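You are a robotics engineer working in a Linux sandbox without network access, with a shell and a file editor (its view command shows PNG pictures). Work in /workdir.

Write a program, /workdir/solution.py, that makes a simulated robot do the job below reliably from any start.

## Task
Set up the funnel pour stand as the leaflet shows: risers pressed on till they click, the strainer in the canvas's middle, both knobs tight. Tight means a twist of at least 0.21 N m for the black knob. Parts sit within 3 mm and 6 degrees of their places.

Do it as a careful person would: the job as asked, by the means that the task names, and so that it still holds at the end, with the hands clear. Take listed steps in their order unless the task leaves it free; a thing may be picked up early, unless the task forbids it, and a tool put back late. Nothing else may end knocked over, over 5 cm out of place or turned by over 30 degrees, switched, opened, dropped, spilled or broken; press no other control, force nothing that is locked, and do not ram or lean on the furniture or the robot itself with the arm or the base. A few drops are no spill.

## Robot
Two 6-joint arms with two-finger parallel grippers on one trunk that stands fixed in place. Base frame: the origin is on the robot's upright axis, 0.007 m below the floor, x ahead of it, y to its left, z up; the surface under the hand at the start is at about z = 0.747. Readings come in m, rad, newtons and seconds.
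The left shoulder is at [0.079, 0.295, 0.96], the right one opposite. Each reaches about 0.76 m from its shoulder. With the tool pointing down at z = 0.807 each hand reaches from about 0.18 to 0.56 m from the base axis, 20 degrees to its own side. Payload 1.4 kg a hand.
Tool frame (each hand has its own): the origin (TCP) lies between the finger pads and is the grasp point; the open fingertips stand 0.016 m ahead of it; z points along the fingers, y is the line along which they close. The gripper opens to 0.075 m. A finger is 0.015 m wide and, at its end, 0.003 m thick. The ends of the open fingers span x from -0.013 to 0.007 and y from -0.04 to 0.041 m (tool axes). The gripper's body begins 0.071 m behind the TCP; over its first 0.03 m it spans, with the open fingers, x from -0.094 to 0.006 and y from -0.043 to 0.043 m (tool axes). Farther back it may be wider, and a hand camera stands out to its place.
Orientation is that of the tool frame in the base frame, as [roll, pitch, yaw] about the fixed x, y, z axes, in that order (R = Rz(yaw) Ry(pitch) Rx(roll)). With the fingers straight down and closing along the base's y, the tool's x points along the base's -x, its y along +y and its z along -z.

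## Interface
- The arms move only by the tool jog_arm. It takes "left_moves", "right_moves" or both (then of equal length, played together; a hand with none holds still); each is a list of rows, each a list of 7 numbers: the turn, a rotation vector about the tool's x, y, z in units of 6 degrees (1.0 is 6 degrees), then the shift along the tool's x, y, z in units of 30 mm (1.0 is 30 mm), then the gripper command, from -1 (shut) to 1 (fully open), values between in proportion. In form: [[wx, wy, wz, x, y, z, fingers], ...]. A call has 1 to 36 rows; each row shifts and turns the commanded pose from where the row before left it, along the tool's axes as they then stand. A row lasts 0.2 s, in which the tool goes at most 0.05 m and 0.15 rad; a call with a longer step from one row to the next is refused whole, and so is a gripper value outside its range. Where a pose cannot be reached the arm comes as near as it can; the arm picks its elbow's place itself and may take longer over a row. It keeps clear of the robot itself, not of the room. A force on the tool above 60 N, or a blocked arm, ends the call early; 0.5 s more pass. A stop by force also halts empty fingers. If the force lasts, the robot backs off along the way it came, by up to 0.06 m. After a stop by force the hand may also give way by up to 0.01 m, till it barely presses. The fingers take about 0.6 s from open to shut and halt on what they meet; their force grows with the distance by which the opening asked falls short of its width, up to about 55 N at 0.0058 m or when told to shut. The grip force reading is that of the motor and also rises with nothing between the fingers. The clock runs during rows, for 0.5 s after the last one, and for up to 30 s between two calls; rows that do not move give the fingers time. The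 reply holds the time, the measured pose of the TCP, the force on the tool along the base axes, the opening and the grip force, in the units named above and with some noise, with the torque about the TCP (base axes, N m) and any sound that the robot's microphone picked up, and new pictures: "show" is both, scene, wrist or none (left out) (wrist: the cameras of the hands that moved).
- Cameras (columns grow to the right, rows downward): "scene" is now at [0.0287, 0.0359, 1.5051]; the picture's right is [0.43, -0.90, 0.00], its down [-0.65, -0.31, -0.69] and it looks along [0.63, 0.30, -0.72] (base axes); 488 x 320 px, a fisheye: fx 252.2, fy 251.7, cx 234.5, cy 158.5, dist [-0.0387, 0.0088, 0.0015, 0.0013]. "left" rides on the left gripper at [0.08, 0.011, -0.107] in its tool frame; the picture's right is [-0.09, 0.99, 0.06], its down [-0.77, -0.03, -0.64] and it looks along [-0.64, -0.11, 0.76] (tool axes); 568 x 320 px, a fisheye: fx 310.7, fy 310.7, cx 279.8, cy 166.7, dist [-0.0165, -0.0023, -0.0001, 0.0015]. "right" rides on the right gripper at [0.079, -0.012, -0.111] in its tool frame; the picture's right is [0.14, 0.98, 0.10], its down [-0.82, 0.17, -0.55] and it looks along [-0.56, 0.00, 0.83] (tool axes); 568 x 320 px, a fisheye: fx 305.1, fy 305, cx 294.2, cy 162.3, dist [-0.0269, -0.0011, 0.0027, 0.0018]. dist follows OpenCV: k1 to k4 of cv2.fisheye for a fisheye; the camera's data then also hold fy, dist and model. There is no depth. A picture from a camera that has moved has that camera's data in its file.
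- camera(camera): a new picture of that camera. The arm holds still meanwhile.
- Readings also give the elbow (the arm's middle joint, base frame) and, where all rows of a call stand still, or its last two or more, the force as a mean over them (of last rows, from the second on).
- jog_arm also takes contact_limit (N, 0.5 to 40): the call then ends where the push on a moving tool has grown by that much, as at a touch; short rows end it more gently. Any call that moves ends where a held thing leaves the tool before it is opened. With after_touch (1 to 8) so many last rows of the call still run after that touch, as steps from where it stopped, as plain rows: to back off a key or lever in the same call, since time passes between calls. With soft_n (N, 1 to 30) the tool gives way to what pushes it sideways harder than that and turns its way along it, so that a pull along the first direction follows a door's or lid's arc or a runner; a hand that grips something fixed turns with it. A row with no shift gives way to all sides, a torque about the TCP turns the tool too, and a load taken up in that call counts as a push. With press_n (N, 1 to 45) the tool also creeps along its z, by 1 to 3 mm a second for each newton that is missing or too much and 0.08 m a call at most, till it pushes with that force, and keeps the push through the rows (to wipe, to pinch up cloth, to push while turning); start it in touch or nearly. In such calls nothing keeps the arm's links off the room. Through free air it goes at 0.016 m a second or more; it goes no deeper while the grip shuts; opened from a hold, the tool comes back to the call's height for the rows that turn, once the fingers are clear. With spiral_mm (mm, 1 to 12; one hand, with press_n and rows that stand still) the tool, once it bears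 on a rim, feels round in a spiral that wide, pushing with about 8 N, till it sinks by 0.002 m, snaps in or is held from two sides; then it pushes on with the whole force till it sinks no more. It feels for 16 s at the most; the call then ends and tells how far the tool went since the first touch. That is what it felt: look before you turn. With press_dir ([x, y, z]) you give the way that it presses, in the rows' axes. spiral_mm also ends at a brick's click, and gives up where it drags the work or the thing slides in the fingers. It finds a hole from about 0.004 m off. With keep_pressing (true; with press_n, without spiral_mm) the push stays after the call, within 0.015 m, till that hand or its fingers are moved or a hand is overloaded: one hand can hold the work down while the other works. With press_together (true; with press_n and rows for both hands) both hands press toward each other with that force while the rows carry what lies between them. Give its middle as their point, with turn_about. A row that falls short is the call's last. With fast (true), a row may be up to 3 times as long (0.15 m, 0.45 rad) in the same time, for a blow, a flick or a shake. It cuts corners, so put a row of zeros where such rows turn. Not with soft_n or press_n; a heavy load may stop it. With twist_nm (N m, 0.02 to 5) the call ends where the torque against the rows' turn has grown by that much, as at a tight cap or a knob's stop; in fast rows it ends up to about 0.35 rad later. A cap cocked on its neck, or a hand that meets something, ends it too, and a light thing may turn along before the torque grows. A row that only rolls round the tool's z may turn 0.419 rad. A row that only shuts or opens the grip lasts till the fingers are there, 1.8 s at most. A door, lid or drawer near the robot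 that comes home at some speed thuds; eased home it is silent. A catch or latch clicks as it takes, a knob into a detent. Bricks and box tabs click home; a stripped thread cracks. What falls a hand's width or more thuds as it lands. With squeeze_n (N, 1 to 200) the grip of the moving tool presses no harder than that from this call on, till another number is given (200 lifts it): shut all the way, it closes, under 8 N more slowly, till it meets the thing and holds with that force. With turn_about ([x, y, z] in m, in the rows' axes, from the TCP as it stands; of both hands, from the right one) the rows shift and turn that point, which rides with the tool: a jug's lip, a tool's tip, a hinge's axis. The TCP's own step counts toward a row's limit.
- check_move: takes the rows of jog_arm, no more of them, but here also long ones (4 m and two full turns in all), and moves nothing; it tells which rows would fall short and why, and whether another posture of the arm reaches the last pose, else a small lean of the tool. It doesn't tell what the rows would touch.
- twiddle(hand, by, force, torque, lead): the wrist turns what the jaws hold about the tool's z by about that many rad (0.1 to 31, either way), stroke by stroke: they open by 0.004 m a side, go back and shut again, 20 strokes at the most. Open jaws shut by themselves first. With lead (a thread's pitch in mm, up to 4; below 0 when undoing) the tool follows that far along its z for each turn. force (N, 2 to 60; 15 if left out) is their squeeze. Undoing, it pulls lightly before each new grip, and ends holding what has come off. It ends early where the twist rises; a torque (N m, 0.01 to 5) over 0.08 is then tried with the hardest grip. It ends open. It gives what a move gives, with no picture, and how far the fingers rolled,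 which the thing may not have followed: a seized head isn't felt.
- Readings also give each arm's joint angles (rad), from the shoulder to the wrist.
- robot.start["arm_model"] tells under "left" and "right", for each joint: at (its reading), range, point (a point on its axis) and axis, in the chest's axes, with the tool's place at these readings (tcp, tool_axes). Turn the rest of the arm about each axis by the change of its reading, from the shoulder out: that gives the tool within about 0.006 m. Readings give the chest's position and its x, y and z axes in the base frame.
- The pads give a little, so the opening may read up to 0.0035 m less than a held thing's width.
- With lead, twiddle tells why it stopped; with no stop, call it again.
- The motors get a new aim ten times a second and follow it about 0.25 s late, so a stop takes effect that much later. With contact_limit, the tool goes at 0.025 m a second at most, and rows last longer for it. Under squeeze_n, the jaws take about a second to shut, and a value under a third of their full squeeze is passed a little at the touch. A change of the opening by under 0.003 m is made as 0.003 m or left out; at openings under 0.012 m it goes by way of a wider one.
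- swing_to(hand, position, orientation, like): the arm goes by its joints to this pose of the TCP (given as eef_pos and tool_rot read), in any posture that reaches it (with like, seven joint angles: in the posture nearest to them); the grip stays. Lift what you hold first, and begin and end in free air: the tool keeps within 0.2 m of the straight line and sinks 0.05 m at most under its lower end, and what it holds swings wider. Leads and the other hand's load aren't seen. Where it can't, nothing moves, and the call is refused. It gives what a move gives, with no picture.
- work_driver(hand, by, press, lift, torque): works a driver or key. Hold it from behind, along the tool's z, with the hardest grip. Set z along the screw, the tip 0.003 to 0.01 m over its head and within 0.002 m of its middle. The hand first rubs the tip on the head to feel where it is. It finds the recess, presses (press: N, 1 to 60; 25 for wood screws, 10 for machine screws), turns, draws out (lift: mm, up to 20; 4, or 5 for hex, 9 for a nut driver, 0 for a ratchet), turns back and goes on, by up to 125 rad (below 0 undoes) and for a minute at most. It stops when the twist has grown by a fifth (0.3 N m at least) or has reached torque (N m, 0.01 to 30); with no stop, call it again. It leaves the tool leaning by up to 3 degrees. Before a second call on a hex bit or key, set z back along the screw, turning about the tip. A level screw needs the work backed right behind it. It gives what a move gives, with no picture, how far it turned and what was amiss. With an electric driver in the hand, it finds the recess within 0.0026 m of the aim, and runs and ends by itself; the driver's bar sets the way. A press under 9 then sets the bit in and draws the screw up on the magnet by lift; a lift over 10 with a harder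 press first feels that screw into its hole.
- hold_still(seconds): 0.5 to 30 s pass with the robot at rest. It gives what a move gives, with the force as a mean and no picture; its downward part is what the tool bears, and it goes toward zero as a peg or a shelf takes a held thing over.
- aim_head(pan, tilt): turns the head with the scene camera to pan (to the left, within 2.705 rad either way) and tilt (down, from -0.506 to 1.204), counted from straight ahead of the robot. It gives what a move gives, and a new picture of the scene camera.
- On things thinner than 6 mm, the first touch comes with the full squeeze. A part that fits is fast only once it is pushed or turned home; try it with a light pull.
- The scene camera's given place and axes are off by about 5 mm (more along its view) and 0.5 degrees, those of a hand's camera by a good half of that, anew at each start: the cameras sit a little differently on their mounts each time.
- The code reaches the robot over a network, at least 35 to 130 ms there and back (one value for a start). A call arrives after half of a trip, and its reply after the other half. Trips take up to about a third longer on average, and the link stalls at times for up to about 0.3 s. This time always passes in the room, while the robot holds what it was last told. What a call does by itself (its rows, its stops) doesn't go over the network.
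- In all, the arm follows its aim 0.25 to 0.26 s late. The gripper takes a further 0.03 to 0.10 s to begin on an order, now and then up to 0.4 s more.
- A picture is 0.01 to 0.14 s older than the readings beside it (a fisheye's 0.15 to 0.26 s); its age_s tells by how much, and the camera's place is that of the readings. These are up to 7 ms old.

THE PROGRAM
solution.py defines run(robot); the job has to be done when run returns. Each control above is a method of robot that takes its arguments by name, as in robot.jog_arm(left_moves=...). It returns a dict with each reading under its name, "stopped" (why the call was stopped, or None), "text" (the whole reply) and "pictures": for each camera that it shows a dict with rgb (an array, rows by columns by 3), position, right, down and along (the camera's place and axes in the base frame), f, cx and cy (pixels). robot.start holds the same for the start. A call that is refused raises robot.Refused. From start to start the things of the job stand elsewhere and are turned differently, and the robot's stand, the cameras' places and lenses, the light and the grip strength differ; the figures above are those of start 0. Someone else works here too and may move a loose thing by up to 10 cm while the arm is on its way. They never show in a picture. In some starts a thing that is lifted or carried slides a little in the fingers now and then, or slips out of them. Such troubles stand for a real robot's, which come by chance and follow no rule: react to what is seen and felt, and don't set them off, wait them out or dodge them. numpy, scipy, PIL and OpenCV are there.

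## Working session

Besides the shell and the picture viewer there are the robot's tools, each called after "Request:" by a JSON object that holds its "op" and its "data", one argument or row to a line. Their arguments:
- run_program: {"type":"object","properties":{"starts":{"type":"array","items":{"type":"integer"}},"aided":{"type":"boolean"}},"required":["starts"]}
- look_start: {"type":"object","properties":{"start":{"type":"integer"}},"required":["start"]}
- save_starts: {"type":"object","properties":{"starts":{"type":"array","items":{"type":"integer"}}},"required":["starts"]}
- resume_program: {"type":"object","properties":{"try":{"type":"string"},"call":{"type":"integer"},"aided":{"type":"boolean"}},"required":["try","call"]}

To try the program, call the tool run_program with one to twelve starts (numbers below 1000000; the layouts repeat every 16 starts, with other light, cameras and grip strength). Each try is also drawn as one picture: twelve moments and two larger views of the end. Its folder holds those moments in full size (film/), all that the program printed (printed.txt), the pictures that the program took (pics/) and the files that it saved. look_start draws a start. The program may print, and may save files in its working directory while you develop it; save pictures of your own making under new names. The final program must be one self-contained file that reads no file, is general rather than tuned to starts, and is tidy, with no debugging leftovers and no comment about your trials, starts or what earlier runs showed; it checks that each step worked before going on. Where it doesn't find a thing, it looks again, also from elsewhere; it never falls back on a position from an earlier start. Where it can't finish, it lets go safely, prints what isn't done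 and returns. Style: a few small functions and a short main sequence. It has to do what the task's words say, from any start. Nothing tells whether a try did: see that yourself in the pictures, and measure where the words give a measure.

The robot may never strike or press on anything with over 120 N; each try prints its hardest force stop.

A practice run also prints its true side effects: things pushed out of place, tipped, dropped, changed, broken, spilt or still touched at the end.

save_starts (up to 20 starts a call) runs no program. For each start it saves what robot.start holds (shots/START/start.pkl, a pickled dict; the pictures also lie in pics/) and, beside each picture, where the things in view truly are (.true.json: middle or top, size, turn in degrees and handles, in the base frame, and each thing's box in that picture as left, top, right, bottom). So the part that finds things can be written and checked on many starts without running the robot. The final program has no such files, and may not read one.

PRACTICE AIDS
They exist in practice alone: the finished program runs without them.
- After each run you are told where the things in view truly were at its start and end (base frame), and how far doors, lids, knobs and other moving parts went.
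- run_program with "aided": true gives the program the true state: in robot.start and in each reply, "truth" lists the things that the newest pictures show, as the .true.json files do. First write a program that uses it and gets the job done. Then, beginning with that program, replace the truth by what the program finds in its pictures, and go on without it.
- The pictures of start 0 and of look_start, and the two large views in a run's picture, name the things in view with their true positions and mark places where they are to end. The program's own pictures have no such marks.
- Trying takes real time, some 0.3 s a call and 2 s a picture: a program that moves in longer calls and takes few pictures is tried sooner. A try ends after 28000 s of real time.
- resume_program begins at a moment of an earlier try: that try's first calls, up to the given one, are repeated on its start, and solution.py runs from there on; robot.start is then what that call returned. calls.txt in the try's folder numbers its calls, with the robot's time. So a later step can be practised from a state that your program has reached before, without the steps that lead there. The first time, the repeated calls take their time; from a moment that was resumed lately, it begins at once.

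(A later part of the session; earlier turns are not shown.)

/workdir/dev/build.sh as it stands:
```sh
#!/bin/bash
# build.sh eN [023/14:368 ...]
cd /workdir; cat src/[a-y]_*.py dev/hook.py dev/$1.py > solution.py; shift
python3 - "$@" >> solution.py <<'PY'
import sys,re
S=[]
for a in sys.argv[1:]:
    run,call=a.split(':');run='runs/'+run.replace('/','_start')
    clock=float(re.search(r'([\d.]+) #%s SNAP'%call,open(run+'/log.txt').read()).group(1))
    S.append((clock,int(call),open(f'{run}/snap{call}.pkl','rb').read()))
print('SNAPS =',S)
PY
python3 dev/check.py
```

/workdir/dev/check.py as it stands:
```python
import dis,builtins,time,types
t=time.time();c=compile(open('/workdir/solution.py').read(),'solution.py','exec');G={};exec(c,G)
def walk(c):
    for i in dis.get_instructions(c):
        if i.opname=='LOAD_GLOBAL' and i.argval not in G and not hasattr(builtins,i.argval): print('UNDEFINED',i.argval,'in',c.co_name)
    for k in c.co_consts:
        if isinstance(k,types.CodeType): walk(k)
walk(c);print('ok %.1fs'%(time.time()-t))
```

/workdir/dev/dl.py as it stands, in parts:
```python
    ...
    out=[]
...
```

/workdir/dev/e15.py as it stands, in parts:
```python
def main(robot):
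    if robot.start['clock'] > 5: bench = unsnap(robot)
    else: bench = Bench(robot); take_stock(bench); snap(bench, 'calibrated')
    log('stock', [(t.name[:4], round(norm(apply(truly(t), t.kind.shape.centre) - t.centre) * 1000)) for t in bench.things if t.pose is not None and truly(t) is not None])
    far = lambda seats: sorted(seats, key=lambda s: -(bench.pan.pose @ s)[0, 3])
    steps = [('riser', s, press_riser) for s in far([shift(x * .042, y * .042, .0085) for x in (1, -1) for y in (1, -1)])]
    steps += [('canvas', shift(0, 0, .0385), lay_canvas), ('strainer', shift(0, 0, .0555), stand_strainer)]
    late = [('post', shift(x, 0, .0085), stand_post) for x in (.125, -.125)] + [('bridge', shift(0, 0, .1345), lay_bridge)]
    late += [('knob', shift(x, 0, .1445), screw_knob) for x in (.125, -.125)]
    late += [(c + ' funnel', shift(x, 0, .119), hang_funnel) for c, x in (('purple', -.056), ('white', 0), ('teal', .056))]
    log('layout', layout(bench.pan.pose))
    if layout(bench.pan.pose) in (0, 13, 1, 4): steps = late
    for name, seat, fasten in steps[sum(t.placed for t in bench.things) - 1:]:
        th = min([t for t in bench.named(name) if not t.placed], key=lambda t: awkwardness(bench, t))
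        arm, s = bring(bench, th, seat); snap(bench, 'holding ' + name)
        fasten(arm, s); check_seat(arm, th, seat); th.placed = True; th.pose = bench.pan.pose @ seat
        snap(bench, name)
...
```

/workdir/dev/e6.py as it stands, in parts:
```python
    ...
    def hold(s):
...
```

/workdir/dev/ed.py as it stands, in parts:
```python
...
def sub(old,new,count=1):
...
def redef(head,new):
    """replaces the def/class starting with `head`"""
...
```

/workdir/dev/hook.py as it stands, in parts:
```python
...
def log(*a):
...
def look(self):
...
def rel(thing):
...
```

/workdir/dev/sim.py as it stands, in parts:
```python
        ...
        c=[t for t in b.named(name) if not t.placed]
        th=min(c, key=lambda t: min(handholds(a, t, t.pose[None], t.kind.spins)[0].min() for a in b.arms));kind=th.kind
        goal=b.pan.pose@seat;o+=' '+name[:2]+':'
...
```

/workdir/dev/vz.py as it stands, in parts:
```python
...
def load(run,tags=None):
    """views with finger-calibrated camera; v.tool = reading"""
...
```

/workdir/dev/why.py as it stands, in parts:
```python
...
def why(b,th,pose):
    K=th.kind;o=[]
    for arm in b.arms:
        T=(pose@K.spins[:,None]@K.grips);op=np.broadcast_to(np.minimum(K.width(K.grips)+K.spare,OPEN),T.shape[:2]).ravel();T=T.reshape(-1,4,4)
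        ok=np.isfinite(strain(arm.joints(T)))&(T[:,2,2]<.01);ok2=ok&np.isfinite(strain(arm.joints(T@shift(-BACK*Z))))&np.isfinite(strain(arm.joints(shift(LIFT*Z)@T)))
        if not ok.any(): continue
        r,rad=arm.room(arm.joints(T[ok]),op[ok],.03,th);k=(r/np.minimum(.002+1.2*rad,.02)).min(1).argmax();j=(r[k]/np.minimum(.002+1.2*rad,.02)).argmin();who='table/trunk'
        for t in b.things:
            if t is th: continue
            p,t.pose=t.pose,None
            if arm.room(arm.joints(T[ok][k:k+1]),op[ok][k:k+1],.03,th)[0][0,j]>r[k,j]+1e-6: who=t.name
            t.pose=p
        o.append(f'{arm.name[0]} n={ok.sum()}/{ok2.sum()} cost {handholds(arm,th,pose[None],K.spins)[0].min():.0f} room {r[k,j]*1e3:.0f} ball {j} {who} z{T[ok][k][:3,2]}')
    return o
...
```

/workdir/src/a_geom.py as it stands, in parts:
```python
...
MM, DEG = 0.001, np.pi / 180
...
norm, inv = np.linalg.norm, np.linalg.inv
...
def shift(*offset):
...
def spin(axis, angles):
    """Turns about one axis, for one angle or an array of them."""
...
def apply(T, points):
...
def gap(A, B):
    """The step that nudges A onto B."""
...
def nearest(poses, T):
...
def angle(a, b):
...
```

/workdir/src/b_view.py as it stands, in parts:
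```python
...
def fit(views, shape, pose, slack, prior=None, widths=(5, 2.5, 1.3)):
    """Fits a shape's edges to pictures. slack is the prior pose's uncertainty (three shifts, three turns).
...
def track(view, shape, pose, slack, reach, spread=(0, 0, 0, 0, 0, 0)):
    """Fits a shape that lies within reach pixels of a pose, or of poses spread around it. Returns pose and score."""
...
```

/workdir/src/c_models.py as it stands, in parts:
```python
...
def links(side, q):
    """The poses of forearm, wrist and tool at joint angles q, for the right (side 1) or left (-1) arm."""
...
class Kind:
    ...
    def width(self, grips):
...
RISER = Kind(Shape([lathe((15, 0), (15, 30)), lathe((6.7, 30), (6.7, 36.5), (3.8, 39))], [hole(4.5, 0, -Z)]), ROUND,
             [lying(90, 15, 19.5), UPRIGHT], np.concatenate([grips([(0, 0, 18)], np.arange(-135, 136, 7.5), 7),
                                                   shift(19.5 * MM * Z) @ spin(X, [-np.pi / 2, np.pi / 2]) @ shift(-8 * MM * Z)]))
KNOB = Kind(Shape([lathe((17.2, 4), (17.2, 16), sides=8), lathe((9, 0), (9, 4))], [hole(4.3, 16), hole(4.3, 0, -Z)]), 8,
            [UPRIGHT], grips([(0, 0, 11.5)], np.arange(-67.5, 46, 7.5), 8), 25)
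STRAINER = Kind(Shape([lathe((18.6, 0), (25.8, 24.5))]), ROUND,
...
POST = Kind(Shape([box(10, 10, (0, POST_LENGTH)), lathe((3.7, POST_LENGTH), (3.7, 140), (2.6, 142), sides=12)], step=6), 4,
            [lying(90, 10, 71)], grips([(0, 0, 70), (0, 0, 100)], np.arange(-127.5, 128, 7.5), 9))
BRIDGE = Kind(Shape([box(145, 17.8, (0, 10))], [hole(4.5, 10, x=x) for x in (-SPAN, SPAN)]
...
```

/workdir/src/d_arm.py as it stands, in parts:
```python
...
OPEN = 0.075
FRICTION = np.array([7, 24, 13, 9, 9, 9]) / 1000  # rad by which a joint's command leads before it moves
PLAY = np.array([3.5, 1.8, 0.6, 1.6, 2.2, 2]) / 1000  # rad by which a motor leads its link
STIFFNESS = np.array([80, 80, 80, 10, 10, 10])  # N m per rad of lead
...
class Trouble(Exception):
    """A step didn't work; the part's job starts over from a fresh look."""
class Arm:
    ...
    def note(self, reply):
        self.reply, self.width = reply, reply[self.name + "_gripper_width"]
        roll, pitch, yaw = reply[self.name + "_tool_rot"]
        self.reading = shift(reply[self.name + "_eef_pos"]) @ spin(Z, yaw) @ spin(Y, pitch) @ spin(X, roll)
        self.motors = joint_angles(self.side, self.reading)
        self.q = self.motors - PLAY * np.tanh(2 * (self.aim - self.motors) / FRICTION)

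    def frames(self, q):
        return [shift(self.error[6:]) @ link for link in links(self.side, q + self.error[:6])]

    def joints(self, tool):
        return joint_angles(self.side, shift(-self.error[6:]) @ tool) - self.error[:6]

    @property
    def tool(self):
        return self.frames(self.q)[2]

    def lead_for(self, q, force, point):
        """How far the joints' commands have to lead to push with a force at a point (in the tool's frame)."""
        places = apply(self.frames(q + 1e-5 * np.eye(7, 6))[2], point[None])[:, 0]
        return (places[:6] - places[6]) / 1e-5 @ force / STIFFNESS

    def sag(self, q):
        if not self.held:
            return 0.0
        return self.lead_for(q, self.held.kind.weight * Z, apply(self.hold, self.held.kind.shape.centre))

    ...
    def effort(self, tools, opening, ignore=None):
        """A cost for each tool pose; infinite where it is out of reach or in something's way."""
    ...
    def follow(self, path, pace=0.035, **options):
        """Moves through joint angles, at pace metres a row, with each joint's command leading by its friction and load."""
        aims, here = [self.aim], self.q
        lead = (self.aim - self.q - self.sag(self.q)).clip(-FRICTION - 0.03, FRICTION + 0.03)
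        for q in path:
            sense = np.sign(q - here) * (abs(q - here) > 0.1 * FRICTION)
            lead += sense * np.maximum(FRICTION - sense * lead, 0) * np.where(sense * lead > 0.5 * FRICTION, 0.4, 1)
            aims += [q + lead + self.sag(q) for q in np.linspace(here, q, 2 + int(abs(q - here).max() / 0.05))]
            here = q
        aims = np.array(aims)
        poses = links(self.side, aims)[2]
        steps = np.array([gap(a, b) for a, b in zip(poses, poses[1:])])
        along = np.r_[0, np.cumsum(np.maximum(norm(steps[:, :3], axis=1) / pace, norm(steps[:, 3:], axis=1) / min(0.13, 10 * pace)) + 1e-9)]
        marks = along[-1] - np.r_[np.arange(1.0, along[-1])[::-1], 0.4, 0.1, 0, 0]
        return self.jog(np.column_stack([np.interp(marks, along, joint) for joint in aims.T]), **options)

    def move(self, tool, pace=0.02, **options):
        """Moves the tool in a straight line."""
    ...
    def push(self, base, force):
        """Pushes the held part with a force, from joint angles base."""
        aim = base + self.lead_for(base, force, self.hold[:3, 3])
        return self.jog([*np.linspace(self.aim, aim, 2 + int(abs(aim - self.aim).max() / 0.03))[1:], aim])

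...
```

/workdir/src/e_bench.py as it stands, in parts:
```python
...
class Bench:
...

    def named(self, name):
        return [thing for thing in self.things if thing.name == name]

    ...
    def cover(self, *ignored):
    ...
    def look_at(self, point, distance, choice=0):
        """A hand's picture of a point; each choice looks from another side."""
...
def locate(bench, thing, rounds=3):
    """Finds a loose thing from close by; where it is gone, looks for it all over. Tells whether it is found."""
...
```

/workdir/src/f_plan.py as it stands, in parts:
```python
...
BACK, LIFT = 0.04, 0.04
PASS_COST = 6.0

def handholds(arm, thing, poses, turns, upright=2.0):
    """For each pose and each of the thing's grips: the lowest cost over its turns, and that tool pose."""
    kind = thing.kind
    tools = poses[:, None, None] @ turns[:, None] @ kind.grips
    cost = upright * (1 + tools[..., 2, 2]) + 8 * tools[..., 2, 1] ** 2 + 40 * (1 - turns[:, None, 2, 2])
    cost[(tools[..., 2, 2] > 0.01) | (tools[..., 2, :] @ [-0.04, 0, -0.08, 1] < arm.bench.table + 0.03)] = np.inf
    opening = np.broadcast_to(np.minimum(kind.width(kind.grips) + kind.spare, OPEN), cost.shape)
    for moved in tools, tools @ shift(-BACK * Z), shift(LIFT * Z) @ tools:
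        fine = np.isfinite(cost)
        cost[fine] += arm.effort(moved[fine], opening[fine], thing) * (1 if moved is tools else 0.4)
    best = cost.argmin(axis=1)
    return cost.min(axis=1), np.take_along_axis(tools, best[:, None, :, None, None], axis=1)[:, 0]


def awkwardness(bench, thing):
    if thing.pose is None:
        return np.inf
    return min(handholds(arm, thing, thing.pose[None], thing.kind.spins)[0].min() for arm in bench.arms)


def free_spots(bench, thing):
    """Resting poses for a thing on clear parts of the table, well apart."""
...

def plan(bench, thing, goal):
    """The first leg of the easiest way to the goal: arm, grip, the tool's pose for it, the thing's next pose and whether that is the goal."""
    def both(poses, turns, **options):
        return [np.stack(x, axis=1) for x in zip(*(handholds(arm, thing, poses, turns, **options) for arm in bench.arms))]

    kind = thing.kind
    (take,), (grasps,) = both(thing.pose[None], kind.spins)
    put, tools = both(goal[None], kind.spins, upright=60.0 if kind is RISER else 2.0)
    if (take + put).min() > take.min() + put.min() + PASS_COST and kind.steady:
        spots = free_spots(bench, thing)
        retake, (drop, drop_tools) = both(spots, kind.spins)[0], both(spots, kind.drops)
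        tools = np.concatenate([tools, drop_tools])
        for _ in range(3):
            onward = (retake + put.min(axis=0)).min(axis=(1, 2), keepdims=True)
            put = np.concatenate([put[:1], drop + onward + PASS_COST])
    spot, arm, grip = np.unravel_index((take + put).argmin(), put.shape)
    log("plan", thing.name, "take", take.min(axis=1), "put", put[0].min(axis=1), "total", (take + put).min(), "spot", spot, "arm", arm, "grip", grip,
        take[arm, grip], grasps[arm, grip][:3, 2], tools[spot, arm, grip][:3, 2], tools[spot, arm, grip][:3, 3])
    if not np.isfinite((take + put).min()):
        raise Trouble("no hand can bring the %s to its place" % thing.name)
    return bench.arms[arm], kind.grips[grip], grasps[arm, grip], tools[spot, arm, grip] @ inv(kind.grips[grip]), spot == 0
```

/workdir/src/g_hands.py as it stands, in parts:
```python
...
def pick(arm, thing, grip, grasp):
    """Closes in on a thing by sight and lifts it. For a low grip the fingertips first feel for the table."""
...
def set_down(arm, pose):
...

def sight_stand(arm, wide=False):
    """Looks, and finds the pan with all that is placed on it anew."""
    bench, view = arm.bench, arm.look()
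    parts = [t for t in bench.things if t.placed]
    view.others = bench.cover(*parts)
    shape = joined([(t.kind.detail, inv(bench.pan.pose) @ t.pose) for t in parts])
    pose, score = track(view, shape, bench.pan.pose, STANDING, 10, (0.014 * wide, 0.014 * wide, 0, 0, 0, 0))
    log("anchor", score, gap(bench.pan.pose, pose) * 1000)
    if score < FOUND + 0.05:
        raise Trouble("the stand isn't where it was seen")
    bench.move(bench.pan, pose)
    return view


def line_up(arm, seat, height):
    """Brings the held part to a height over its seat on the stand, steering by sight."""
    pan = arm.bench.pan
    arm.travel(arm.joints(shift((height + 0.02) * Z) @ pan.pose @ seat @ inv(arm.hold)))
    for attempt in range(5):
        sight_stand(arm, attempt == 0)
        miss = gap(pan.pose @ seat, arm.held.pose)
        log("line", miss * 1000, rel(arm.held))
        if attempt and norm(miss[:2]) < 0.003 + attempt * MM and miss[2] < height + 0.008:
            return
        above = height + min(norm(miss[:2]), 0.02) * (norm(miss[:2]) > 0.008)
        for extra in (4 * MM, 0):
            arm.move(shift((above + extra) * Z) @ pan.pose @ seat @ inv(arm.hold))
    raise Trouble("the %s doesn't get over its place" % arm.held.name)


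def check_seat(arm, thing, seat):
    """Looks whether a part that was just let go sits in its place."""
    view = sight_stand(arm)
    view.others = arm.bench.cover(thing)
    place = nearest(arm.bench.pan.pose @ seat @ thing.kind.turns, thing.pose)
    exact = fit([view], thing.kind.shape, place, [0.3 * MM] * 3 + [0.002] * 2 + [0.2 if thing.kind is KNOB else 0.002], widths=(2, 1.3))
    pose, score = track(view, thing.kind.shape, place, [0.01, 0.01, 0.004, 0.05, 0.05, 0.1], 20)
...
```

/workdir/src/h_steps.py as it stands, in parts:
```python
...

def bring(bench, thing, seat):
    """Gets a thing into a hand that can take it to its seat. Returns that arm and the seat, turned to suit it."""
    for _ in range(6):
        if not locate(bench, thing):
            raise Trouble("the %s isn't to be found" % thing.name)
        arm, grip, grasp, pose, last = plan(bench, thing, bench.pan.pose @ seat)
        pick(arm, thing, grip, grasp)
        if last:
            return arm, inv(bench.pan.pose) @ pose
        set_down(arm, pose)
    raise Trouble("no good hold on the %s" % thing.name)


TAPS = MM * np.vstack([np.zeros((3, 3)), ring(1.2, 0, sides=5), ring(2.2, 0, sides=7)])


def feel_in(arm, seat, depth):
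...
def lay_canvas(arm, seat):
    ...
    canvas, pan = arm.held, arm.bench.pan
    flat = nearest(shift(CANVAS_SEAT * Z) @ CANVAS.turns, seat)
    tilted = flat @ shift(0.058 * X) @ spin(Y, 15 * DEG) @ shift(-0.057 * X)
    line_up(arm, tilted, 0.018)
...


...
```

View /tmp/m.png

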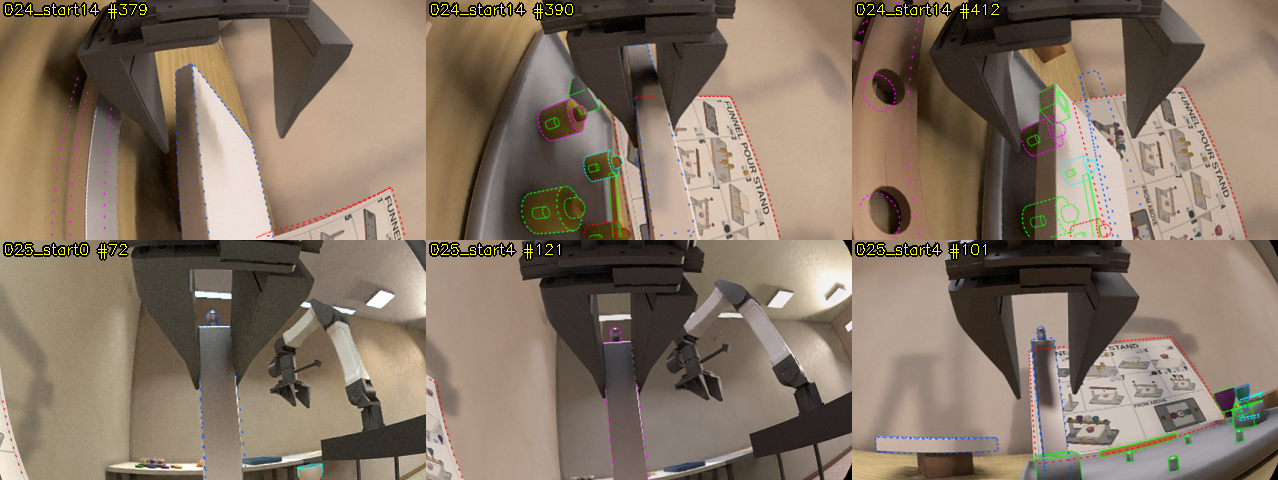

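```bash
cd /workdir && python3 dev/rd.py 025/13 left 70 80 post | cut -c1-110; cat > /tmp/e.py <<'EOF'
exec(open('/workdir/dev/ed.py').read())
redef("def handholds(",'''
def handholds(arm, thing, poses, turns, grips, upright=2.0):
    """For each pose of a thing and each grip: the lowest cost over the thing's turns, and that tool pose."""
    tools = poses[:, None, None] @ turns[:, None] @ grips
    cost = upright * (1 + tools[..., 2, 2]) + 8 * tools[..., 2, 1] ** 2 + 40 * (1 - turns[:, None, 2, 2])
    cost[(tools[..., 2, 2] > 0.01) | (tools[..., 2, :] @ [-0.04, 0, -0.08, 1] < arm.bench.table + 0.03)] = np.inf
    opening = np.broadcast_to(np.minimum(thing.kind.width(grips) + thing.kind.spare, OPEN), cost.shape)
    for moved in tools, tools @ shift(-BACK * Z), shift(LIFT * Z) @ tools:
        fine = np.isfinite(cost)
        cost[fine] += arm.effort(moved[fine], opening[fine], thing) * (1 if moved is tools else 0.4)
    best = cost.argmin(axis=1)
    return cost.min(axis=1), np.take_along_axis(tools, best[:, None, :, None, None], axis=1)[:, 0]


def blindness(grips):
    """A cost for grips with which the hand's camera doesn't see the part's foot."""
    x, _, z = (inv(grips)[:, :3, 3] - [0.08, 0, -0.11]).T
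    beyond = np.maximum(abs(np.arctan2(-x, z) - 33 * DEG) - 12 * DEG, 0)
    return np.where(beyond < 15 * DEG, 100 * beyond ** 2, np.inf)
''')
sub("handholds(arm, thing, thing.pose[None], thing.kind.spins)[0].min()","handholds(arm, thing, thing.pose[None], thing.kind.spins, thing.kind.grips)[0].min()")
redef("def plan(",'''
def plan(bench, thing, goal):
    """The first leg of the easiest way to the goal: arm, grip, the tool's pose for it, the thing's next pose and whether that is the goal."""
    def both(poses, turns, **options):
        return [np.stack(x, axis=1) for x in zip(*(handholds(arm, thing, poses, turns, grips, **options) for arm in bench.arms))]

    kind, holder = thing.kind, bench.holder
    grips = np.array([*kind.grips, inv(holder.hold)]) if holder else kind.grips
    (take,), (grasps,) = both(thing.pose[None], kind.spins)
    if holder:
        take[:], take[bench.arms.index(holder), -1] = np.inf, 0
    put, tools = both(goal[None], kind.spins, upright=60.0 if kind is RISER else 2.0)
    put += blindness(grips)
    if (take + put).min() > take.min() + put.min() + PASS_COST and kind.steady:
        spots = free_spots(bench, thing)
        retake, (drop, drop_tools) = both(spots, kind.spins)[0], both(spots, kind.drops)
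        retake[..., len(kind.grips):] = np.inf
        tools = np.concatenate([tools, drop_tools])
        for _ in range(3):
            onward = (retake + put.min(axis=0)).min(axis=(1, 2), keepdims=True)
            put = np.concatenate([put[:1], drop + onward + PASS_COST])
    spot, arm, grip = np.unravel_index((take + put).argmin(), put.shape)
    log("plan", thing.name, "take", take.min(axis=1), "put", put[0].min(axis=1), "total", (take + put).min(), "spot", spot, "arm", arm, "grip", grip,
        take[arm, grip], grasps[arm, grip][:3, 2], tools[spot, arm, grip][:3, 2], tools[spot, arm, grip][:3, 3])
    if not np.isfinite((take + put).min()):
        raise Trouble("no hand can bring the %s to its place" % thing.name)
    return bench.arms[arm], grips[grip], grasps[arm, grip], tools[spot, arm, grip] @ inv(grips[grip]), spot == 0
''')
sub('''    def named(self, name):''','''    @property
    def holder(self):
        return next((arm for arm in self.arms if arm.held), None)

    def named(self, name):''')
redef("def bring(",'''
def bring(bench, thing, seat):
    """Gets a thing into a hand that can take it to its seat. Returns that arm and the seat, turned to suit it."""
    for _ in range(6):
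        if not bench.holder:
            if not (thing.perched or locate(bench, thing)):
                raise Trouble("the %s isn't to be found" % thing.name)
            arm, grip, grasp, _, _ = plan(bench, thing, bench.pan.pose @ seat)
            pick(arm, thing, grip, grasp)
        bench.holder.look()
        arm, _, _, pose, last = plan(bench, thing, bench.pan.pose @ seat)
        if last:
            return arm, inv(bench.pan.pose) @ pose
        set_down(arm, pose)
    raise Trouble("no good hold on the %s" % thing.name)
''')
sub('''def sight_stand(arm, wide=False):
    """Looks, and finds the pan with all that is placed on it anew."""
    bench, view = arm.bench, arm.look()
''','''def sight_stand(bench, view, wide=False):
    """Finds the pan, with all that is placed on it, anew in a picture."""
''')
sub('''    bench.move(bench.pan, pose)
    return view
''','''    bench.move(bench.pan, pose)
''')
sub("sight_stand(arm, attempt == 0)","sight_stand(arm.bench, arm.look(), attempt == 0)")
redef("def check_seat(",'''
def check_seat(bench, thing, seat):
    """Looks whether a part that was just let go sits in its place."""
    seat = nearest(seat @ thing.kind.turns, inv(bench.pan.pose) @ thing.pose)
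    thing.pose = bench.pan.pose @ seat
    view = bench.look_at(thing.centre, 0.2 + 0.6 * thing.kind.shape.radius)
    sight_stand(bench, view, True)
    view.others, place = bench.cover(thing), bench.pan.pose @ seat
    exact = fit([view], thing.kind.shape, place, [0.3 * MM] * 3 + [0.002] * 2 + [0.2 if thing.kind is KNOB else 0.002], widths=(2, 1.3))
    pose, score = track(view, thing.kind.shape, place, [0.01, 0.01, 0.002, 0.02, 0.02, 0.1], 20)
    log("check", thing.name, exact[1], gap(place, exact[0])[:3] * 1000, score, gap(place, pose) * 1000, rel(thing))
''')
sub("tilted = flat @ shift(0.058 * X) @ spin(Y, 15 * DEG) @ shift(-0.057 * X)","tilted = flat @ shift(0.058 * X) @ spin(Y, angle(seat[:3, 2], Z)) @ shift(-0.057 * X)")
EOF
python3 /tmp/e.py; sed -i "s/check_seat(arm, th/check_seat(bench, th/; s/in (0, 13, 1, 4)/in (0, 8, 12, 4)/" dev/e15.py; sed -i "s/min(handholds(a, t, t.pose\[None\], t.kind.spins)\[0\].min() for a in b.arms)/awkwardness(b,t)/" dev/sim.py; sed -i "s/pose\[None\],K.spins)/pose[None],K.spins,K.grips)/" dev/why.py; dev/par.sh sim $(seq 0 15) | sed 's/ri:[^ ]* //g'; dev/build.sh e15 023/14:368
```

```text
70 jog_a t200.2 [306.6 326.3 757.8] F [-3.6  0.3  2.6] M [0.01, 0.11, 0.02] w 0.036 0.0 (array([235., 307., 74
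71 jog_a t201.6 [308.3 330.9 754.2] F [-4.4 -2.   3.2] M [0.06, 0.12, 0.04] w 0.036 0.1 (array([235., 307., 74
72 jog_a t203.0 [310.3 328.2 752.2] F [-2.8  1.4  3. ] M [0.08, 0.14, -0.06] w 0.036 0.0 (array([235., 307., 7
73 jog_a t204.3 [309.4 330.1 750.9] F [ 0.2 -2.5  9.6] M [0.02, 0.28, 0.05] w 0.036 0.6 (array([235., 307., 74
74 jog_a t205.7 [309.5 330.3 750.6] F [-1.  -3.3 18.6] M [0.25, 0.47, 0.09] w 0.036 0.4 (array([235., 307., 74
75 jog_a t207.0 [309.1 330.1 750.3] F [-4.6 -3.9 24.7] M [0.33, 0.52, 0.19] w 0.036 0.4 (array([235., 307., 74
76 jog_a t208.6 [311.7 330.7 760.5] F [-0.3 -0.2 -5. ] M [0.1, -0.09, -0.08] w 0.036 0.1 (array([235., 307., 7
78 jog_a t210.2 [299.3 326.  751.4] F [0.1 1.6 5.4] M [-0.07, 0.06, -0.1] w 0.036 0.0 (array([235., 307., 746.
79 jog_a t211.6 [300.1 327.7 751.3] F [-7.3 -3.7 13.3] M [-0.03, -0.03, 0.05] w 0.0356 0.1 (array([235., 307.,
80 jog_a t212.5 [309.  328.5 751.6] F [-4.  -1.5  5.4] M [-0.13, 0.19, -0.05] w 0.0194 51.6 (array([235., 307.
0: ca:L24/65 st:R1/45 po:L10/68 po:L9/68 br:L0/15 kn:L1/23 kn:L1/8 pu:L4/53 wh:L0/23 te:L1/37 21s
8: ca:R24/65 st:R0/8 po:R4/45 po:L6/52 br:R1/45 kn:R1/15 kn:R4/38 pu:R1/30 wh:R1/23 te:R1/23 28s
9: ca:L24/65 st:R1/30 po:L9/68 po:L8/53 br:L1/30 kn:R3/30 kn:R5/53 pu:R3/45 wh:R3/45 te:R3/45 26s
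1: ca:L24/60 st:R0/0 po:L8/53 po:L18/60 br:L0/15 kn:R0/8 kn:R2/38 pu:R0/23 wh:R0/23 te:R0/15 35s
2: 0.7  -0.21] ca:L25/60 st:R1/38 po:L9/68 po:FAIL[0.54 0.31] br:L2/33 kn:L3/30 kn:R3/38 pu:R3/45 wh:R7/53 te:L3/45 12s
10: ca:R23/65 st:R1/38 po:L9/68 po:L4/60 br:L1/45 kn:R10R3/38 kn:FAIL[ 0.78 -0.25] pu:R3/45 wh:R3/45 te:R3/45 26s
Traceback (most recent call last):
  File "/workdir/dev/sim.py", line 9, in <module>
    try: arm,grip,grasp,nxt,last=plan(b,th,goal)
                                 ~~~~^^^^^^^^^^^
  File "/workdir/src/f_plan.py", line 62, in plan
    retake, (drop, drop_tools) = both(spots, kind.spins)[0], both(spots, kind.drops)
                                 ~~~~^^^^^^^^^^^^^^^^^^^
  File "/workdir/src/f_plan.py", line 51, in both
    return [np.stack(x, axis=1) for x in zip(*(handholds(arm, thing, poses, turns, grips, **options) for arm in bench.arms))]
                                         ~~~^^^^^^^^^^^^^^^^^^^^^^^^^^^^^^^^^^^^^^^^^^^^^^^^^^^^^^^^^^^^^^^^^^^^^^^^^^^^^^^^
  File "/workdir/src/f_plan.py", line 51, in <genexpr>
    return [np.stack(x, axis=1) for x in zip(*(handholds(arm, thing, poses, turns, grips, **options) for arm in bench.arms))]
                                               ~~~~~~~~~^^^^^^^^^^^^^^^^^^^^^^^^^^^^^^^^^^^^^^^^^^^^
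  File "/workdir/src/f_plan.py", line 11, in handholds
    tools = poses[:, None, None] @ turns[:, None] @ grips
            ~~~~~~~~~~~~~~~~~~~~~^~~~~~~~~~~~~~~~
ValueError: matmul: Input operand 1 has a mismatch in its core dimension 0, with gufunc signature (n?,k),(k,m?)->(n?,m?) (size 4 is different from 1)
11: ca:L27/64 st:R1/30 po:L10/68 po:L3/60 br:L0/0 kn:R0/8 kn:L0/8 pu:R2/38 wh:R1/23 te:R0/23 29s
12: ca:R23/66 st:FAIL[ 0.72 -0.34] po:R4/52 po:FAIL[0.46 0.25] br:R1/21 kn:R2/23 kn:R5/45 pu:R2/38 wh:R1/30 te:R1/30 14s
13: ca:R24/65 st:R0/8 po:L4/60 po:R6/60 br:L0/15 kn:L1/15 kn:R0/8 pu:R0/15 wh:R0/23 te:R1/30 16s
14: ca:R24/65 st:R0/8 po:L9/68 po:L6/45 br:L0/15 kn:R8L1/15 kn:R1/8 pu:R1/30 wh:R0/23 te:L1/30 29s
15: ca:L24/61 st:R1/38 po:L10/68 po:L10/68 br:L0/15 kn:R1/15 kn:R5/53 pu:R3/45 wh:R1/30 te:R0/23 23s
ok 0.5s
```

```bash
cd /workdir && sed -i 's/02\[13\]_/02[135]_/' dev/leads.py && python3 dev/leads.py; cat > /tmp/r.py <<'EOF'
exec(open('/workdir/dev/vz.py').read())
np.set_printoptions(precision=1,suppress=True,linewidth=200)
S=pickle.load(open('/tmp/leads.pkl','rb'))
D=[[] for j in range(6)]
for k,(run,side,seq) in enumerate(S):
    ps=np.zeros(6)
    for (a0,m0,_,_),(a,m,free,_) in zip(seq,seq[1:]):
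        d=m-m0;s=np.sign(d)*(abs(d)>.002);lead=a-m;big=abs(d).max()>.25
        P=apply(links(side,m+1e-5*np.eye(7,6))[2],np.array([[-.044,0,-.12]]))[:,0,2];g=abs(P[:6]-P[6])/1e-5
        if free and not big and m[2]>.9:
            for j in range(6):
                if s[j] and np.sign(a-a0)[j]==s[j]:D[j].append((s[j],g[j],lead[j]*1e3,s[j]!=ps[j],abs(d[j])*1e3,k,abs(a-a0)[j]*1e3))
        ps=np.where(s!=0,s,ps) if not big else np.sign(lead)
for j in range(6):
    s,g,l,rev,d,k,da=np.array(D[j]).T
    A=np.c_[s,s*g,g,s*0+1,s*rev,s*np.minimum(d,40)/40]
    x=least_squares(lambda x:np.r_[A@x-l,x*.03],np.zeros(6),loss='soft_l1',f_scale=2).x
    print(j,len(s),'h,hg,g,c,rev,size',x,'g range',np.percentile(g,[10,90]).round(2)*100,'mad',np.median(abs(A@x-l)).round(1),'now',np.median(abs(s*FRICTION[j]*1e3-l)).round(1),'p90',np.percentile(abs(A@x-l),90).round(1))
s,g,l,rev,d,k,da=np.array(D[1]).T
for sg in 1,-1:
    print([np.percentile(l[(s==sg)&(g>a)&(g<a+.1)],[15,50,85]) for a in (.05,.15,.25,.35) if ((s==sg)&(g>a)&(g<a+.1)).any()])
run,side,seq=[x for x in S if '025_start13' in x[0] and x[1]==-1][0]
i=int(np.argmax([x[3][2] for x in seq]))
for (a0,m0,_,_),(a,m,free,F) in list(zip(seq,seq[1:]))[i-5:i+3]: print((a-a0)*1e3,(m-m0)*1e3,(a-m)*1e3)
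EOF
python3 /tmp/r.py
```

```text
0 183 h,hg,g,c,rev,size [ 6.4  0.   0.   0.5 -0.6  1.3] g range [0. 0.] mad 1.5 now 1.7 p90 4.7
1 245 h,hg,g,c,rev,size [ 5.1 47.9 -0.1 -4.1 -0.8  3.3] g range [24. 48.] mad 2.6 now 5.6 p90 7.3
2 214 h,hg,g,c,rev,size [  8.   33.6 -36.    1.6  -0.2   0.6] g range [14. 25.] mad 4.0 now 6.6 p90 10.5
3 259 h,hg,g,c,rev,size [  9.7  65.6 -30.8   1.9   3.    1.7] g range [0. 8.] mad 4.5 now 5.8 p90 12.7
4 155 h,hg,g,c,rev,size [ 12.5 279.8  -3.1   0.   -3.    0.4] g range [0. 2.] mad 2.5 now 4.8 p90 7.9
5 180 h,hg,g,c,rev,size [12.   0.  -0.   0.2 -0.1  0.4] g range [0. 0.] mad 2.4 now 3.7 p90 7.0
[array([ 9.9, 13.7, 15.5]), array([12.6, 17.3, 19.9]), array([17.9, 21.3, 26.6])]
[array([-28.6, -22.8, -16.7]), array([-29.5, -27.6, -20.5]), array([-33.6, -31. , -27.4])]
[-16.   27.1  -4.7 -26.2  -0.8 -11.8] [-17.5  24.2  -2.  -28.7  -0.9 -16.2] [ -6.7  15.8 -19.6 -13.3  -9.9  -5.1]
[ 18.7  21.   -0.3 -19.1   0.1  20.4] [ 10.2  14.3  -3.4 -11.8   0.1   7.7] [  1.8  22.5 -16.4 -20.6  -9.8   7.6]
[-14.   15.1  34.4 -19.4   0.1   0.5] [-8.   6.1  0.6 -3.9 -0.8 -1.5] [ -4.2  31.5  17.4 -36.1  -9.    9.6]
[ -0.2  15.    5.6 -22.    0.8   2. ] [ 0.6  1.   4.1 -9.3  2.2  0.5] [ -5.   45.5  18.9 -48.8 -10.3  11.1]
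[-1.  15.6  1.7 -3.1 -1.4  1.5] [ 3.5  1.2  1.7 -2.5  4.  -0.5] [ -9.6  59.9  18.9 -49.5 -15.8  13.1]
[  -4.9 -123.   -38.9  106.1   -5.5    2. ] [ -7.9 -51.1 -10.1  52.9  -8.    2.5] [ -6.6 -12.   -9.8   3.7 -13.2  12.6]
[ 32.7  60.8  38.4 -35.9  33.5  11.3] [22.3 27.9 19.7 -5.8  7.  12.9] [  3.9  20.9   8.8 -26.4  13.2  11. ]
[-19.6  15.9 -27.3 -36.7   4.6 -29.3] [ -5.    2.8  -1.2  -6.9   0.2 -18.9] [-10.7  34.  -17.2 -56.2  17.6   0.6]
```

```bash
cd /workdir && cat > /tmp/e.py <<'EOF'
exec(open('/workdir/dev/ed.py').read())
sub('''FRICTION = np.array([7, 24, 13, 9, 9, 9]) / 1000  # rad by which a joint's command leads before it moves
''','''FRICTION = np.array([6.5, 6, 7, 9, 11, 11]) / 1000  # rad by which a joint's command leads before it moves
LOAD_FRICTION, DROOP = np.array([(0, 46, 32, 60, 60, 0), (0, 10, 27, 0, 0, 0)]) / 1000  # the same, per metre of gravity's lever
''')
sub("np.tanh(2 * (self.aim - self.motors) / FRICTION)","np.tanh(2 * (self.aim - self.motors) / (FRICTION + LOAD_FRICTION * abs(self.levers(self.motors)[:, 2])))")
redef("    def lead_for(",'''
    def levers(self, q, point=(-0.044, 0, -0.12)):
        """How a point in the tool's frame (by default the hand's middle) moves with each joint."""
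        places = links(self.side, q + 1e-5 * np.eye(7, 6))[2] @ np.r_[point, 1]
        return (places[:6, :3] - places[6, :3]) / 1e-5
''')
redef("    def sag(",'''
    def drag(self, q):
        """The leads that the joints need against friction and against gravity."""
        lever = self.levers(q)[:, 2]
        load = self.held.kind.weight * self.levers(q, apply(self.hold, self.held.kind.shape.centre))[:, 2] if self.held else 0
        return FRICTION + LOAD_FRICTION * abs(lever), DROOP * lever + load / STIFFNESS
''')
sub("aim = base + self.lead_for(base, force, self.hold[:3, 3])","aim = base + self.levers(base, self.hold[:3, 3]) @ force / STIFFNESS")
sub('''        lead = (self.aim - self.q - self.sag(self.q)).clip(-FRICTION - 0.03, FRICTION + 0.03)
        for q in path:
            sense = np.sign(q - here) * (abs(q - here) > 0.1 * FRICTION)
            lead += sense * np.maximum(FRICTION - sense * lead, 0) * np.where(sense * lead > 0.5 * FRICTION, 0.4, 1)
            aims += [q + lead + self.sag(q) for q in np.linspace(here, q, 2 + int(abs(q - here).max() / 0.05))]
            here = q
''','''        friction, sag = self.drag(here)
        lead = (self.aim - here - sag).clip(-friction - 0.03, friction + 0.03) / friction
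        for goal in path:
            sense = np.sign(goal - here) * (abs(goal - here) > 0.0012)
            lead += sense * np.maximum(1 - sense * lead, 0) * np.where(sense * lead > 0.5, 0.4, 1)
            for q in np.linspace(here, goal, 2 + int(abs(goal - here).max() / 0.05)):
                friction, sag = self.drag(q)
                aims.append(q + lead * friction + sag)
            here = goal
''')
sub("np.arange(-127.5, 128, 7.5), 9))","np.arange(-127.5, 128, 7.5), 11))")
sub("np.arange(-67.5, 46, 7.5), 8), 25)","np.arange(-67.5, 46, 7.5), 9.5), 25)")
sub('''    if (take + put).min() > take.min() + put.min() + PASS_COST and kind.steady:
        spots = free_spots(bench, thing)
''','''    spots = free_spots(bench, thing)
    if (take + put).min() > take.min() + put.min() + PASS_COST and len(spots):
''')
sub("100 * beyond ** 2","50 * beyond ** 2")
EOF
python3 /tmp/e.py; dev/build.sh e15 023/14:368
```

```text
ok 0.6s
```

Request:
{"op": "resume_program", "data": {
  "try": "023_start14",
  "call": 368,
  "aided": true
}}

```text
start 14: the program ran to its end; ended at 832 s after 67 calls; force stops 0; side effects: none; picture: runs/026_start14/film.png
truly, at the start (base frame, m): drip pan middle [0.458, 0.031, 0.751], turned 76.0 degrees; primed canvas middle [0.51, 0.323, 0.779], turned 79.0 degrees; pink strainer middle [0.395, -0.275, 0.746], turned -174.0 degrees; square post middle [0.284, 0.239, 0.744], turned 70.0 degrees; square post middle [0.392, 0.333, 0.744], turned 83.0 degrees; oak bridge middle [0.281, -0.003, 0.753], turned 99.0 degrees; purple funnel middle [0.636, -0.226, 0.767], turned 1.0 degrees; white funnel middle [0.523, -0.379, 0.767], turned -164.0 degrees; teal funnel middle [0.383, -0.184, 0.767], turned -177.0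 degrees; yellow riser middle [0.237, -0.297, 0.749], turned -103.0 degrees; yellow riser middle [0.267, -0.408, 0.749], turned -25.0 degrees; yellow riser middle [0.213, -0.203, 0.749], turned 113.0 degrees; yellow riser middle [0.348, -0.378, 0.749], turned -20.0 degrees; black knob middle [0.213, -0.345, 0.742], turned 131.0 degrees; black knob middle [0.585, -0.33, 0.742], turned -145.0 degrees; wooden trestle middle [0.274, -0.018, 0.741], turned -83.0 degrees
truly, at the end (base frame, m): drip pan middle [0.458, 0.031, 0.751], turned 76.0 degrees; primed canvas middle [0.492, -0.026, 0.778], turned 76.0 degrees; pink strainer middle [0.451, 0.04, 0.791], turned -176.0 degrees; square post middle [0.284, 0.239, 0.744], turned 70.0 degrees; square post middle [0.392, 0.333, 0.744], turned 83.0 degrees; oak bridge middle [0.281, -0.003, 0.753], turned 99.0 degrees; purple funnel middle [0.636, -0.226, 0.767], turned 1.0 degrees; white funnel middle [0.523, -0.379, 0.767], turned -164.0 degrees; teal funnel middle [0.383, -0.184, 0.767], turned -177.0 degrees; yellow riser middle [0.427, 0.082, 0.762], turned 75.0 degrees; yellow riser middle [0.407, 0.0, 0.763], turned 178.0 degrees; yellow riser middle [0.509, 0.061, 0.761], turned 59.0 degrees; black knob middle [0.213, -0.345, 0.742], turned 131.0 degrees; black knob middle [0.585, -0.33, 0.742], turned -145.0 degrees; wooden trestle middle [0.274, -0.018, 0.741], turned -83.0 degrees; leaflet middle [0.738, 0.04, 0.866], turned -91.0 degrees
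truly, parts that move: white box lid flap turns from 90 (shut) to 0 (open) degrees: 0 at the start, 0 to 0 on the way, 0 at the end
<run_path>.Trouble: the stand isn't where it was seen
```

Request:
{"op": "run_program", "data": {
  "starts": [0,4,8],
  "aided": true
}}

```text
start 0: the program ran to its end; ended at 170 s after 65 calls; force stops 0; side effects: none; picture: runs/027_start0/film.png
truly, at the start (base frame, m): drip pan middle [0.502, 0.194, 0.764], turned -89.0 degrees; primed canvas middle [0.49, 0.463, 0.792], turned 92.0 degrees; pink strainer middle [0.385, -0.297, 0.759], turned 6.0 degrees; square post middle [0.297, 0.467, 0.757], turned 98.0 degrees; square post middle [0.368, 0.439, 0.757], turned 109.0 degrees; oak bridge middle [0.304, 0.207, 0.766], turned 100.0 degrees; purple funnel middle [0.641, -0.045, 0.78], turned 94.0 degrees; white funnel middle [0.32, -0.197, 0.78], turned -167.0 degrees; teal funnel middle [0.494, -0.073, 0.761], turned 157.0 degrees; yellow riser middle [0.426, -0.023, 0.762], turned 141.0 degrees; yellow riser middle [0.395, -0.203, 0.762], turned 76.0 degrees; yellow riser middle [0.287, -0.062, 0.762], turned -94.0 degrees; yellow riser middle [0.487, -0.209, 0.762], turned -49.0 degrees; black knob middle [0.3, 0.02, 0.755], turned -145.0 degrees; black knob middle [0.346, -0.016, 0.755], turned 168.0 degrees; wooden trestle middle [0.304, 0.207, 0.754], turned -90.0 degrees
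truly, at the end (base frame, m): drip pan middle [0.502, 0.194, 0.764], turned -89.0 degrees; primed canvas middle [0.49, 0.463, 0.792], turned 92.0 degrees; pink strainer middle [0.385, -0.297, 0.759], turned 6.0 degrees; square post middle [0.297, 0.467, 0.757], turned 98.0 degrees; square post middle [0.368, 0.439, 0.757], turned 109.0 degrees; oak bridge middle [0.304, 0.207, 0.766], turned 100.0 degrees; purple funnel middle [0.641, -0.045, 0.78], turned 94.0 degrees; white funnel middle [0.32, -0.197, 0.78], turned -167.0 degrees; teal funnel middle [0.494, -0.073, 0.761], turned 157.0 degrees; yellow riser middle [0.426, -0.023, 0.762], turned 141.0 degrees; yellow riser middle [0.395, -0.203, 0.762], turned 76.0 degrees; yellow riser middle [0.287, -0.062, 0.762], turned -94.0 degrees; yellow riser middle [0.487, -0.209, 0.762], turned -49.0 degrees; black knob middle [0.3, 0.02, 0.755], turned -145.0 degrees; black knob middle [0.346, -0.016, 0.755], turned 168.0 degrees; wooden rest middle [0.478, 0.46, 0.772], turned -88.0 degrees
<run_path>.Trouble: the post isn't where it was seen

start 4: the program ran to its end; ended at 386 s after 184 calls; force stops 0; side effects: rig post1 is still touched; picture: runs/027_start4/film.png
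truly, at the start (base frame, m): drip pan middle [0.543, -0.017, 0.75], turned 83.0 degrees; primed canvas middle [0.704, 0.252, 0.778], turned -161.0 degrees; pink strainer middle [0.307, -0.466, 0.746], turned -124.0 degrees; square post middle [0.363, 0.271, 0.743], turned 63.0 degrees; square post middle [0.486, 0.334, 0.743], turned 70.0 degrees; oak bridge middle [0.376, -0.089, 0.752], turned -78.0 degrees; purple funnel middle [0.624, -0.238, 0.766], turned -16.0 degrees; white funnel middle [0.467, -0.29, 0.766], turned 77.0 degrees; teal funnel middle [0.694, -0.446, 0.766], turned -32.0 degrees; yellow riser middle [0.34, -0.362, 0.748], turned -14.0 degrees; yellow riser middle [0.375, -0.471, 0.748], turned 127.0 degrees; yellow riser middle [0.649, -0.344, 0.748], turned -115.0 degrees; yellow riser middle [0.363, -0.271, 0.748], turned -116.0 degrees; black knob middle [0.457, -0.21, 0.741], turned 65.0 degrees; black knob middle [0.42, -0.352, 0.741], turned 145.0 degrees; wooden trestle middle [0.373, -0.072, 0.74], turned -85.0 degrees
truly, at the end (base frame, m): drip pan middle [0.543, -0.017, 0.75], turned 83.0 degrees; primed canvas middle [0.704, 0.252, 0.778], turned -161.0 degrees; pink strainer middle [0.307, -0.466, 0.746], turned -124.0 degrees; square post middle [0.363, 0.271, 0.743], turned 63.0 degrees; square post middle [0.56, 0.105, 0.864], turned -8.0 degrees; oak bridge middle [0.376, -0.089, 0.752], turned -78.0 degrees; purple funnel middle [0.624, -0.238, 0.766], turned -16.0 degrees; white funnel middle [0.467, -0.29, 0.766], turned 77.0 degrees; teal funnel middle [0.694, -0.446, 0.766], turned -32.0 degrees; yellow riser middle [0.34, -0.362, 0.748], turned -14.0 degrees; yellow riser middle [0.375, -0.471, 0.748], turned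 127.0 degrees; yellow riser middle [0.649, -0.344, 0.748], turned -115.0 degrees; yellow riser middle [0.363, -0.271, 0.748], turned -116.0 degrees; black knob middle [0.457, -0.21, 0.741], turned 65.0 degrees; black knob middle [0.42, -0.352, 0.741], turned 145.0 degrees; wooden rest middle [0.708, 0.245, 0.758], turned -58.0 degrees
<run_path>.Trouble: the post doesn't go in

start 8: the program ran to its end; ended at 235 s after 93 calls; force stops 0; side effects: none; picture: runs/027_start8/film.png
truly, at the start (base frame, m): drip pan middle [0.538, -0.104, 0.761], turned -88.0 degrees; primed canvas middle [0.577, 0.169, 0.789], turned 61.0 degrees; pink strainer middle [0.262, -0.434, 0.757], turned -8.0 degrees; square post middle [0.345, 0.198, 0.754], turned 72.0 degrees; square post middle [0.454, 0.172, 0.754], turned 44.0 degrees; oak bridge middle [0.36, -0.025, 0.763], turned 90.0 degrees; purple funnel middle [0.635, -0.41, 0.777], turned -163.0 degrees; white funnel middle [0.329, -0.442, 0.777], turned -25.0 degrees; teal funnel middle [0.433, -0.563, 0.777], turned 68.0 degrees; yellow riser middle [0.463, -0.305, 0.759], turned -171.0 degrees; yellow riser middle [0.317, -0.326, 0.759], turned -103.0 degrees; yellow riser middle [0.297, -0.228, 0.759], turned -160.0 degrees; yellow riser middle [0.38, -0.499, 0.759], turned -92.0 degrees; black knob middle [0.267, -0.532, 0.752], turned -85.0 degrees; black knob middle [0.615, -0.476, 0.752], turned -141.0 degrees; wooden trestle middle [0.367, -0.044, 0.751], turned -88.0 degrees
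truly, at the end (base frame, m): drip pan middle [0.538, -0.104, 0.761], turned -88.0 degrees; primed canvas middle [0.577, 0.169, 0.789], turned 61.0 degrees; pink strainer middle [0.262, -0.434, 0.757], turned -8.0 degrees; square post middle [0.489, -0.294, 0.766], turned 92.0 degrees; square post middle [0.454, 0.172, 0.754], turned 44.0 degrees; oak bridge middle [0.36, -0.025, 0.763], turned 90.0 degrees; purple funnel middle [0.635, -0.41, 0.777], turned -163.0 degrees; white funnel middle [0.329, -0.442, 0.777], turned -25.0 degrees; teal funnel middle [0.433, -0.563, 0.777], turned 68.0 degrees; yellow riser middle [0.449, -0.301, 0.759], turned 136.0 degrees; yellow riser middle [0.317, -0.326, 0.759], turned -103.0 degrees; yellow riser middle [0.297, -0.228, 0.759], turned -160.0 degrees; yellow riser middle [0.38, -0.499, 0.759], turned -92.0 degrees; black knob middle [0.267, -0.532, 0.752], turned -85.0 degrees; black knob middle [0.615, -0.476, 0.752], turned -141.0 degrees; wooden rest middle [0.583, 0.17, 0.769], turned -101.0 degrees
truly, parts that move: white box right lid wing turns from 90 (shut) to 0 (open) degrees: 0 at the start, 0 to 0 on the way, 0 at the end
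<run_path>.Trouble: the post lies the other way round
```

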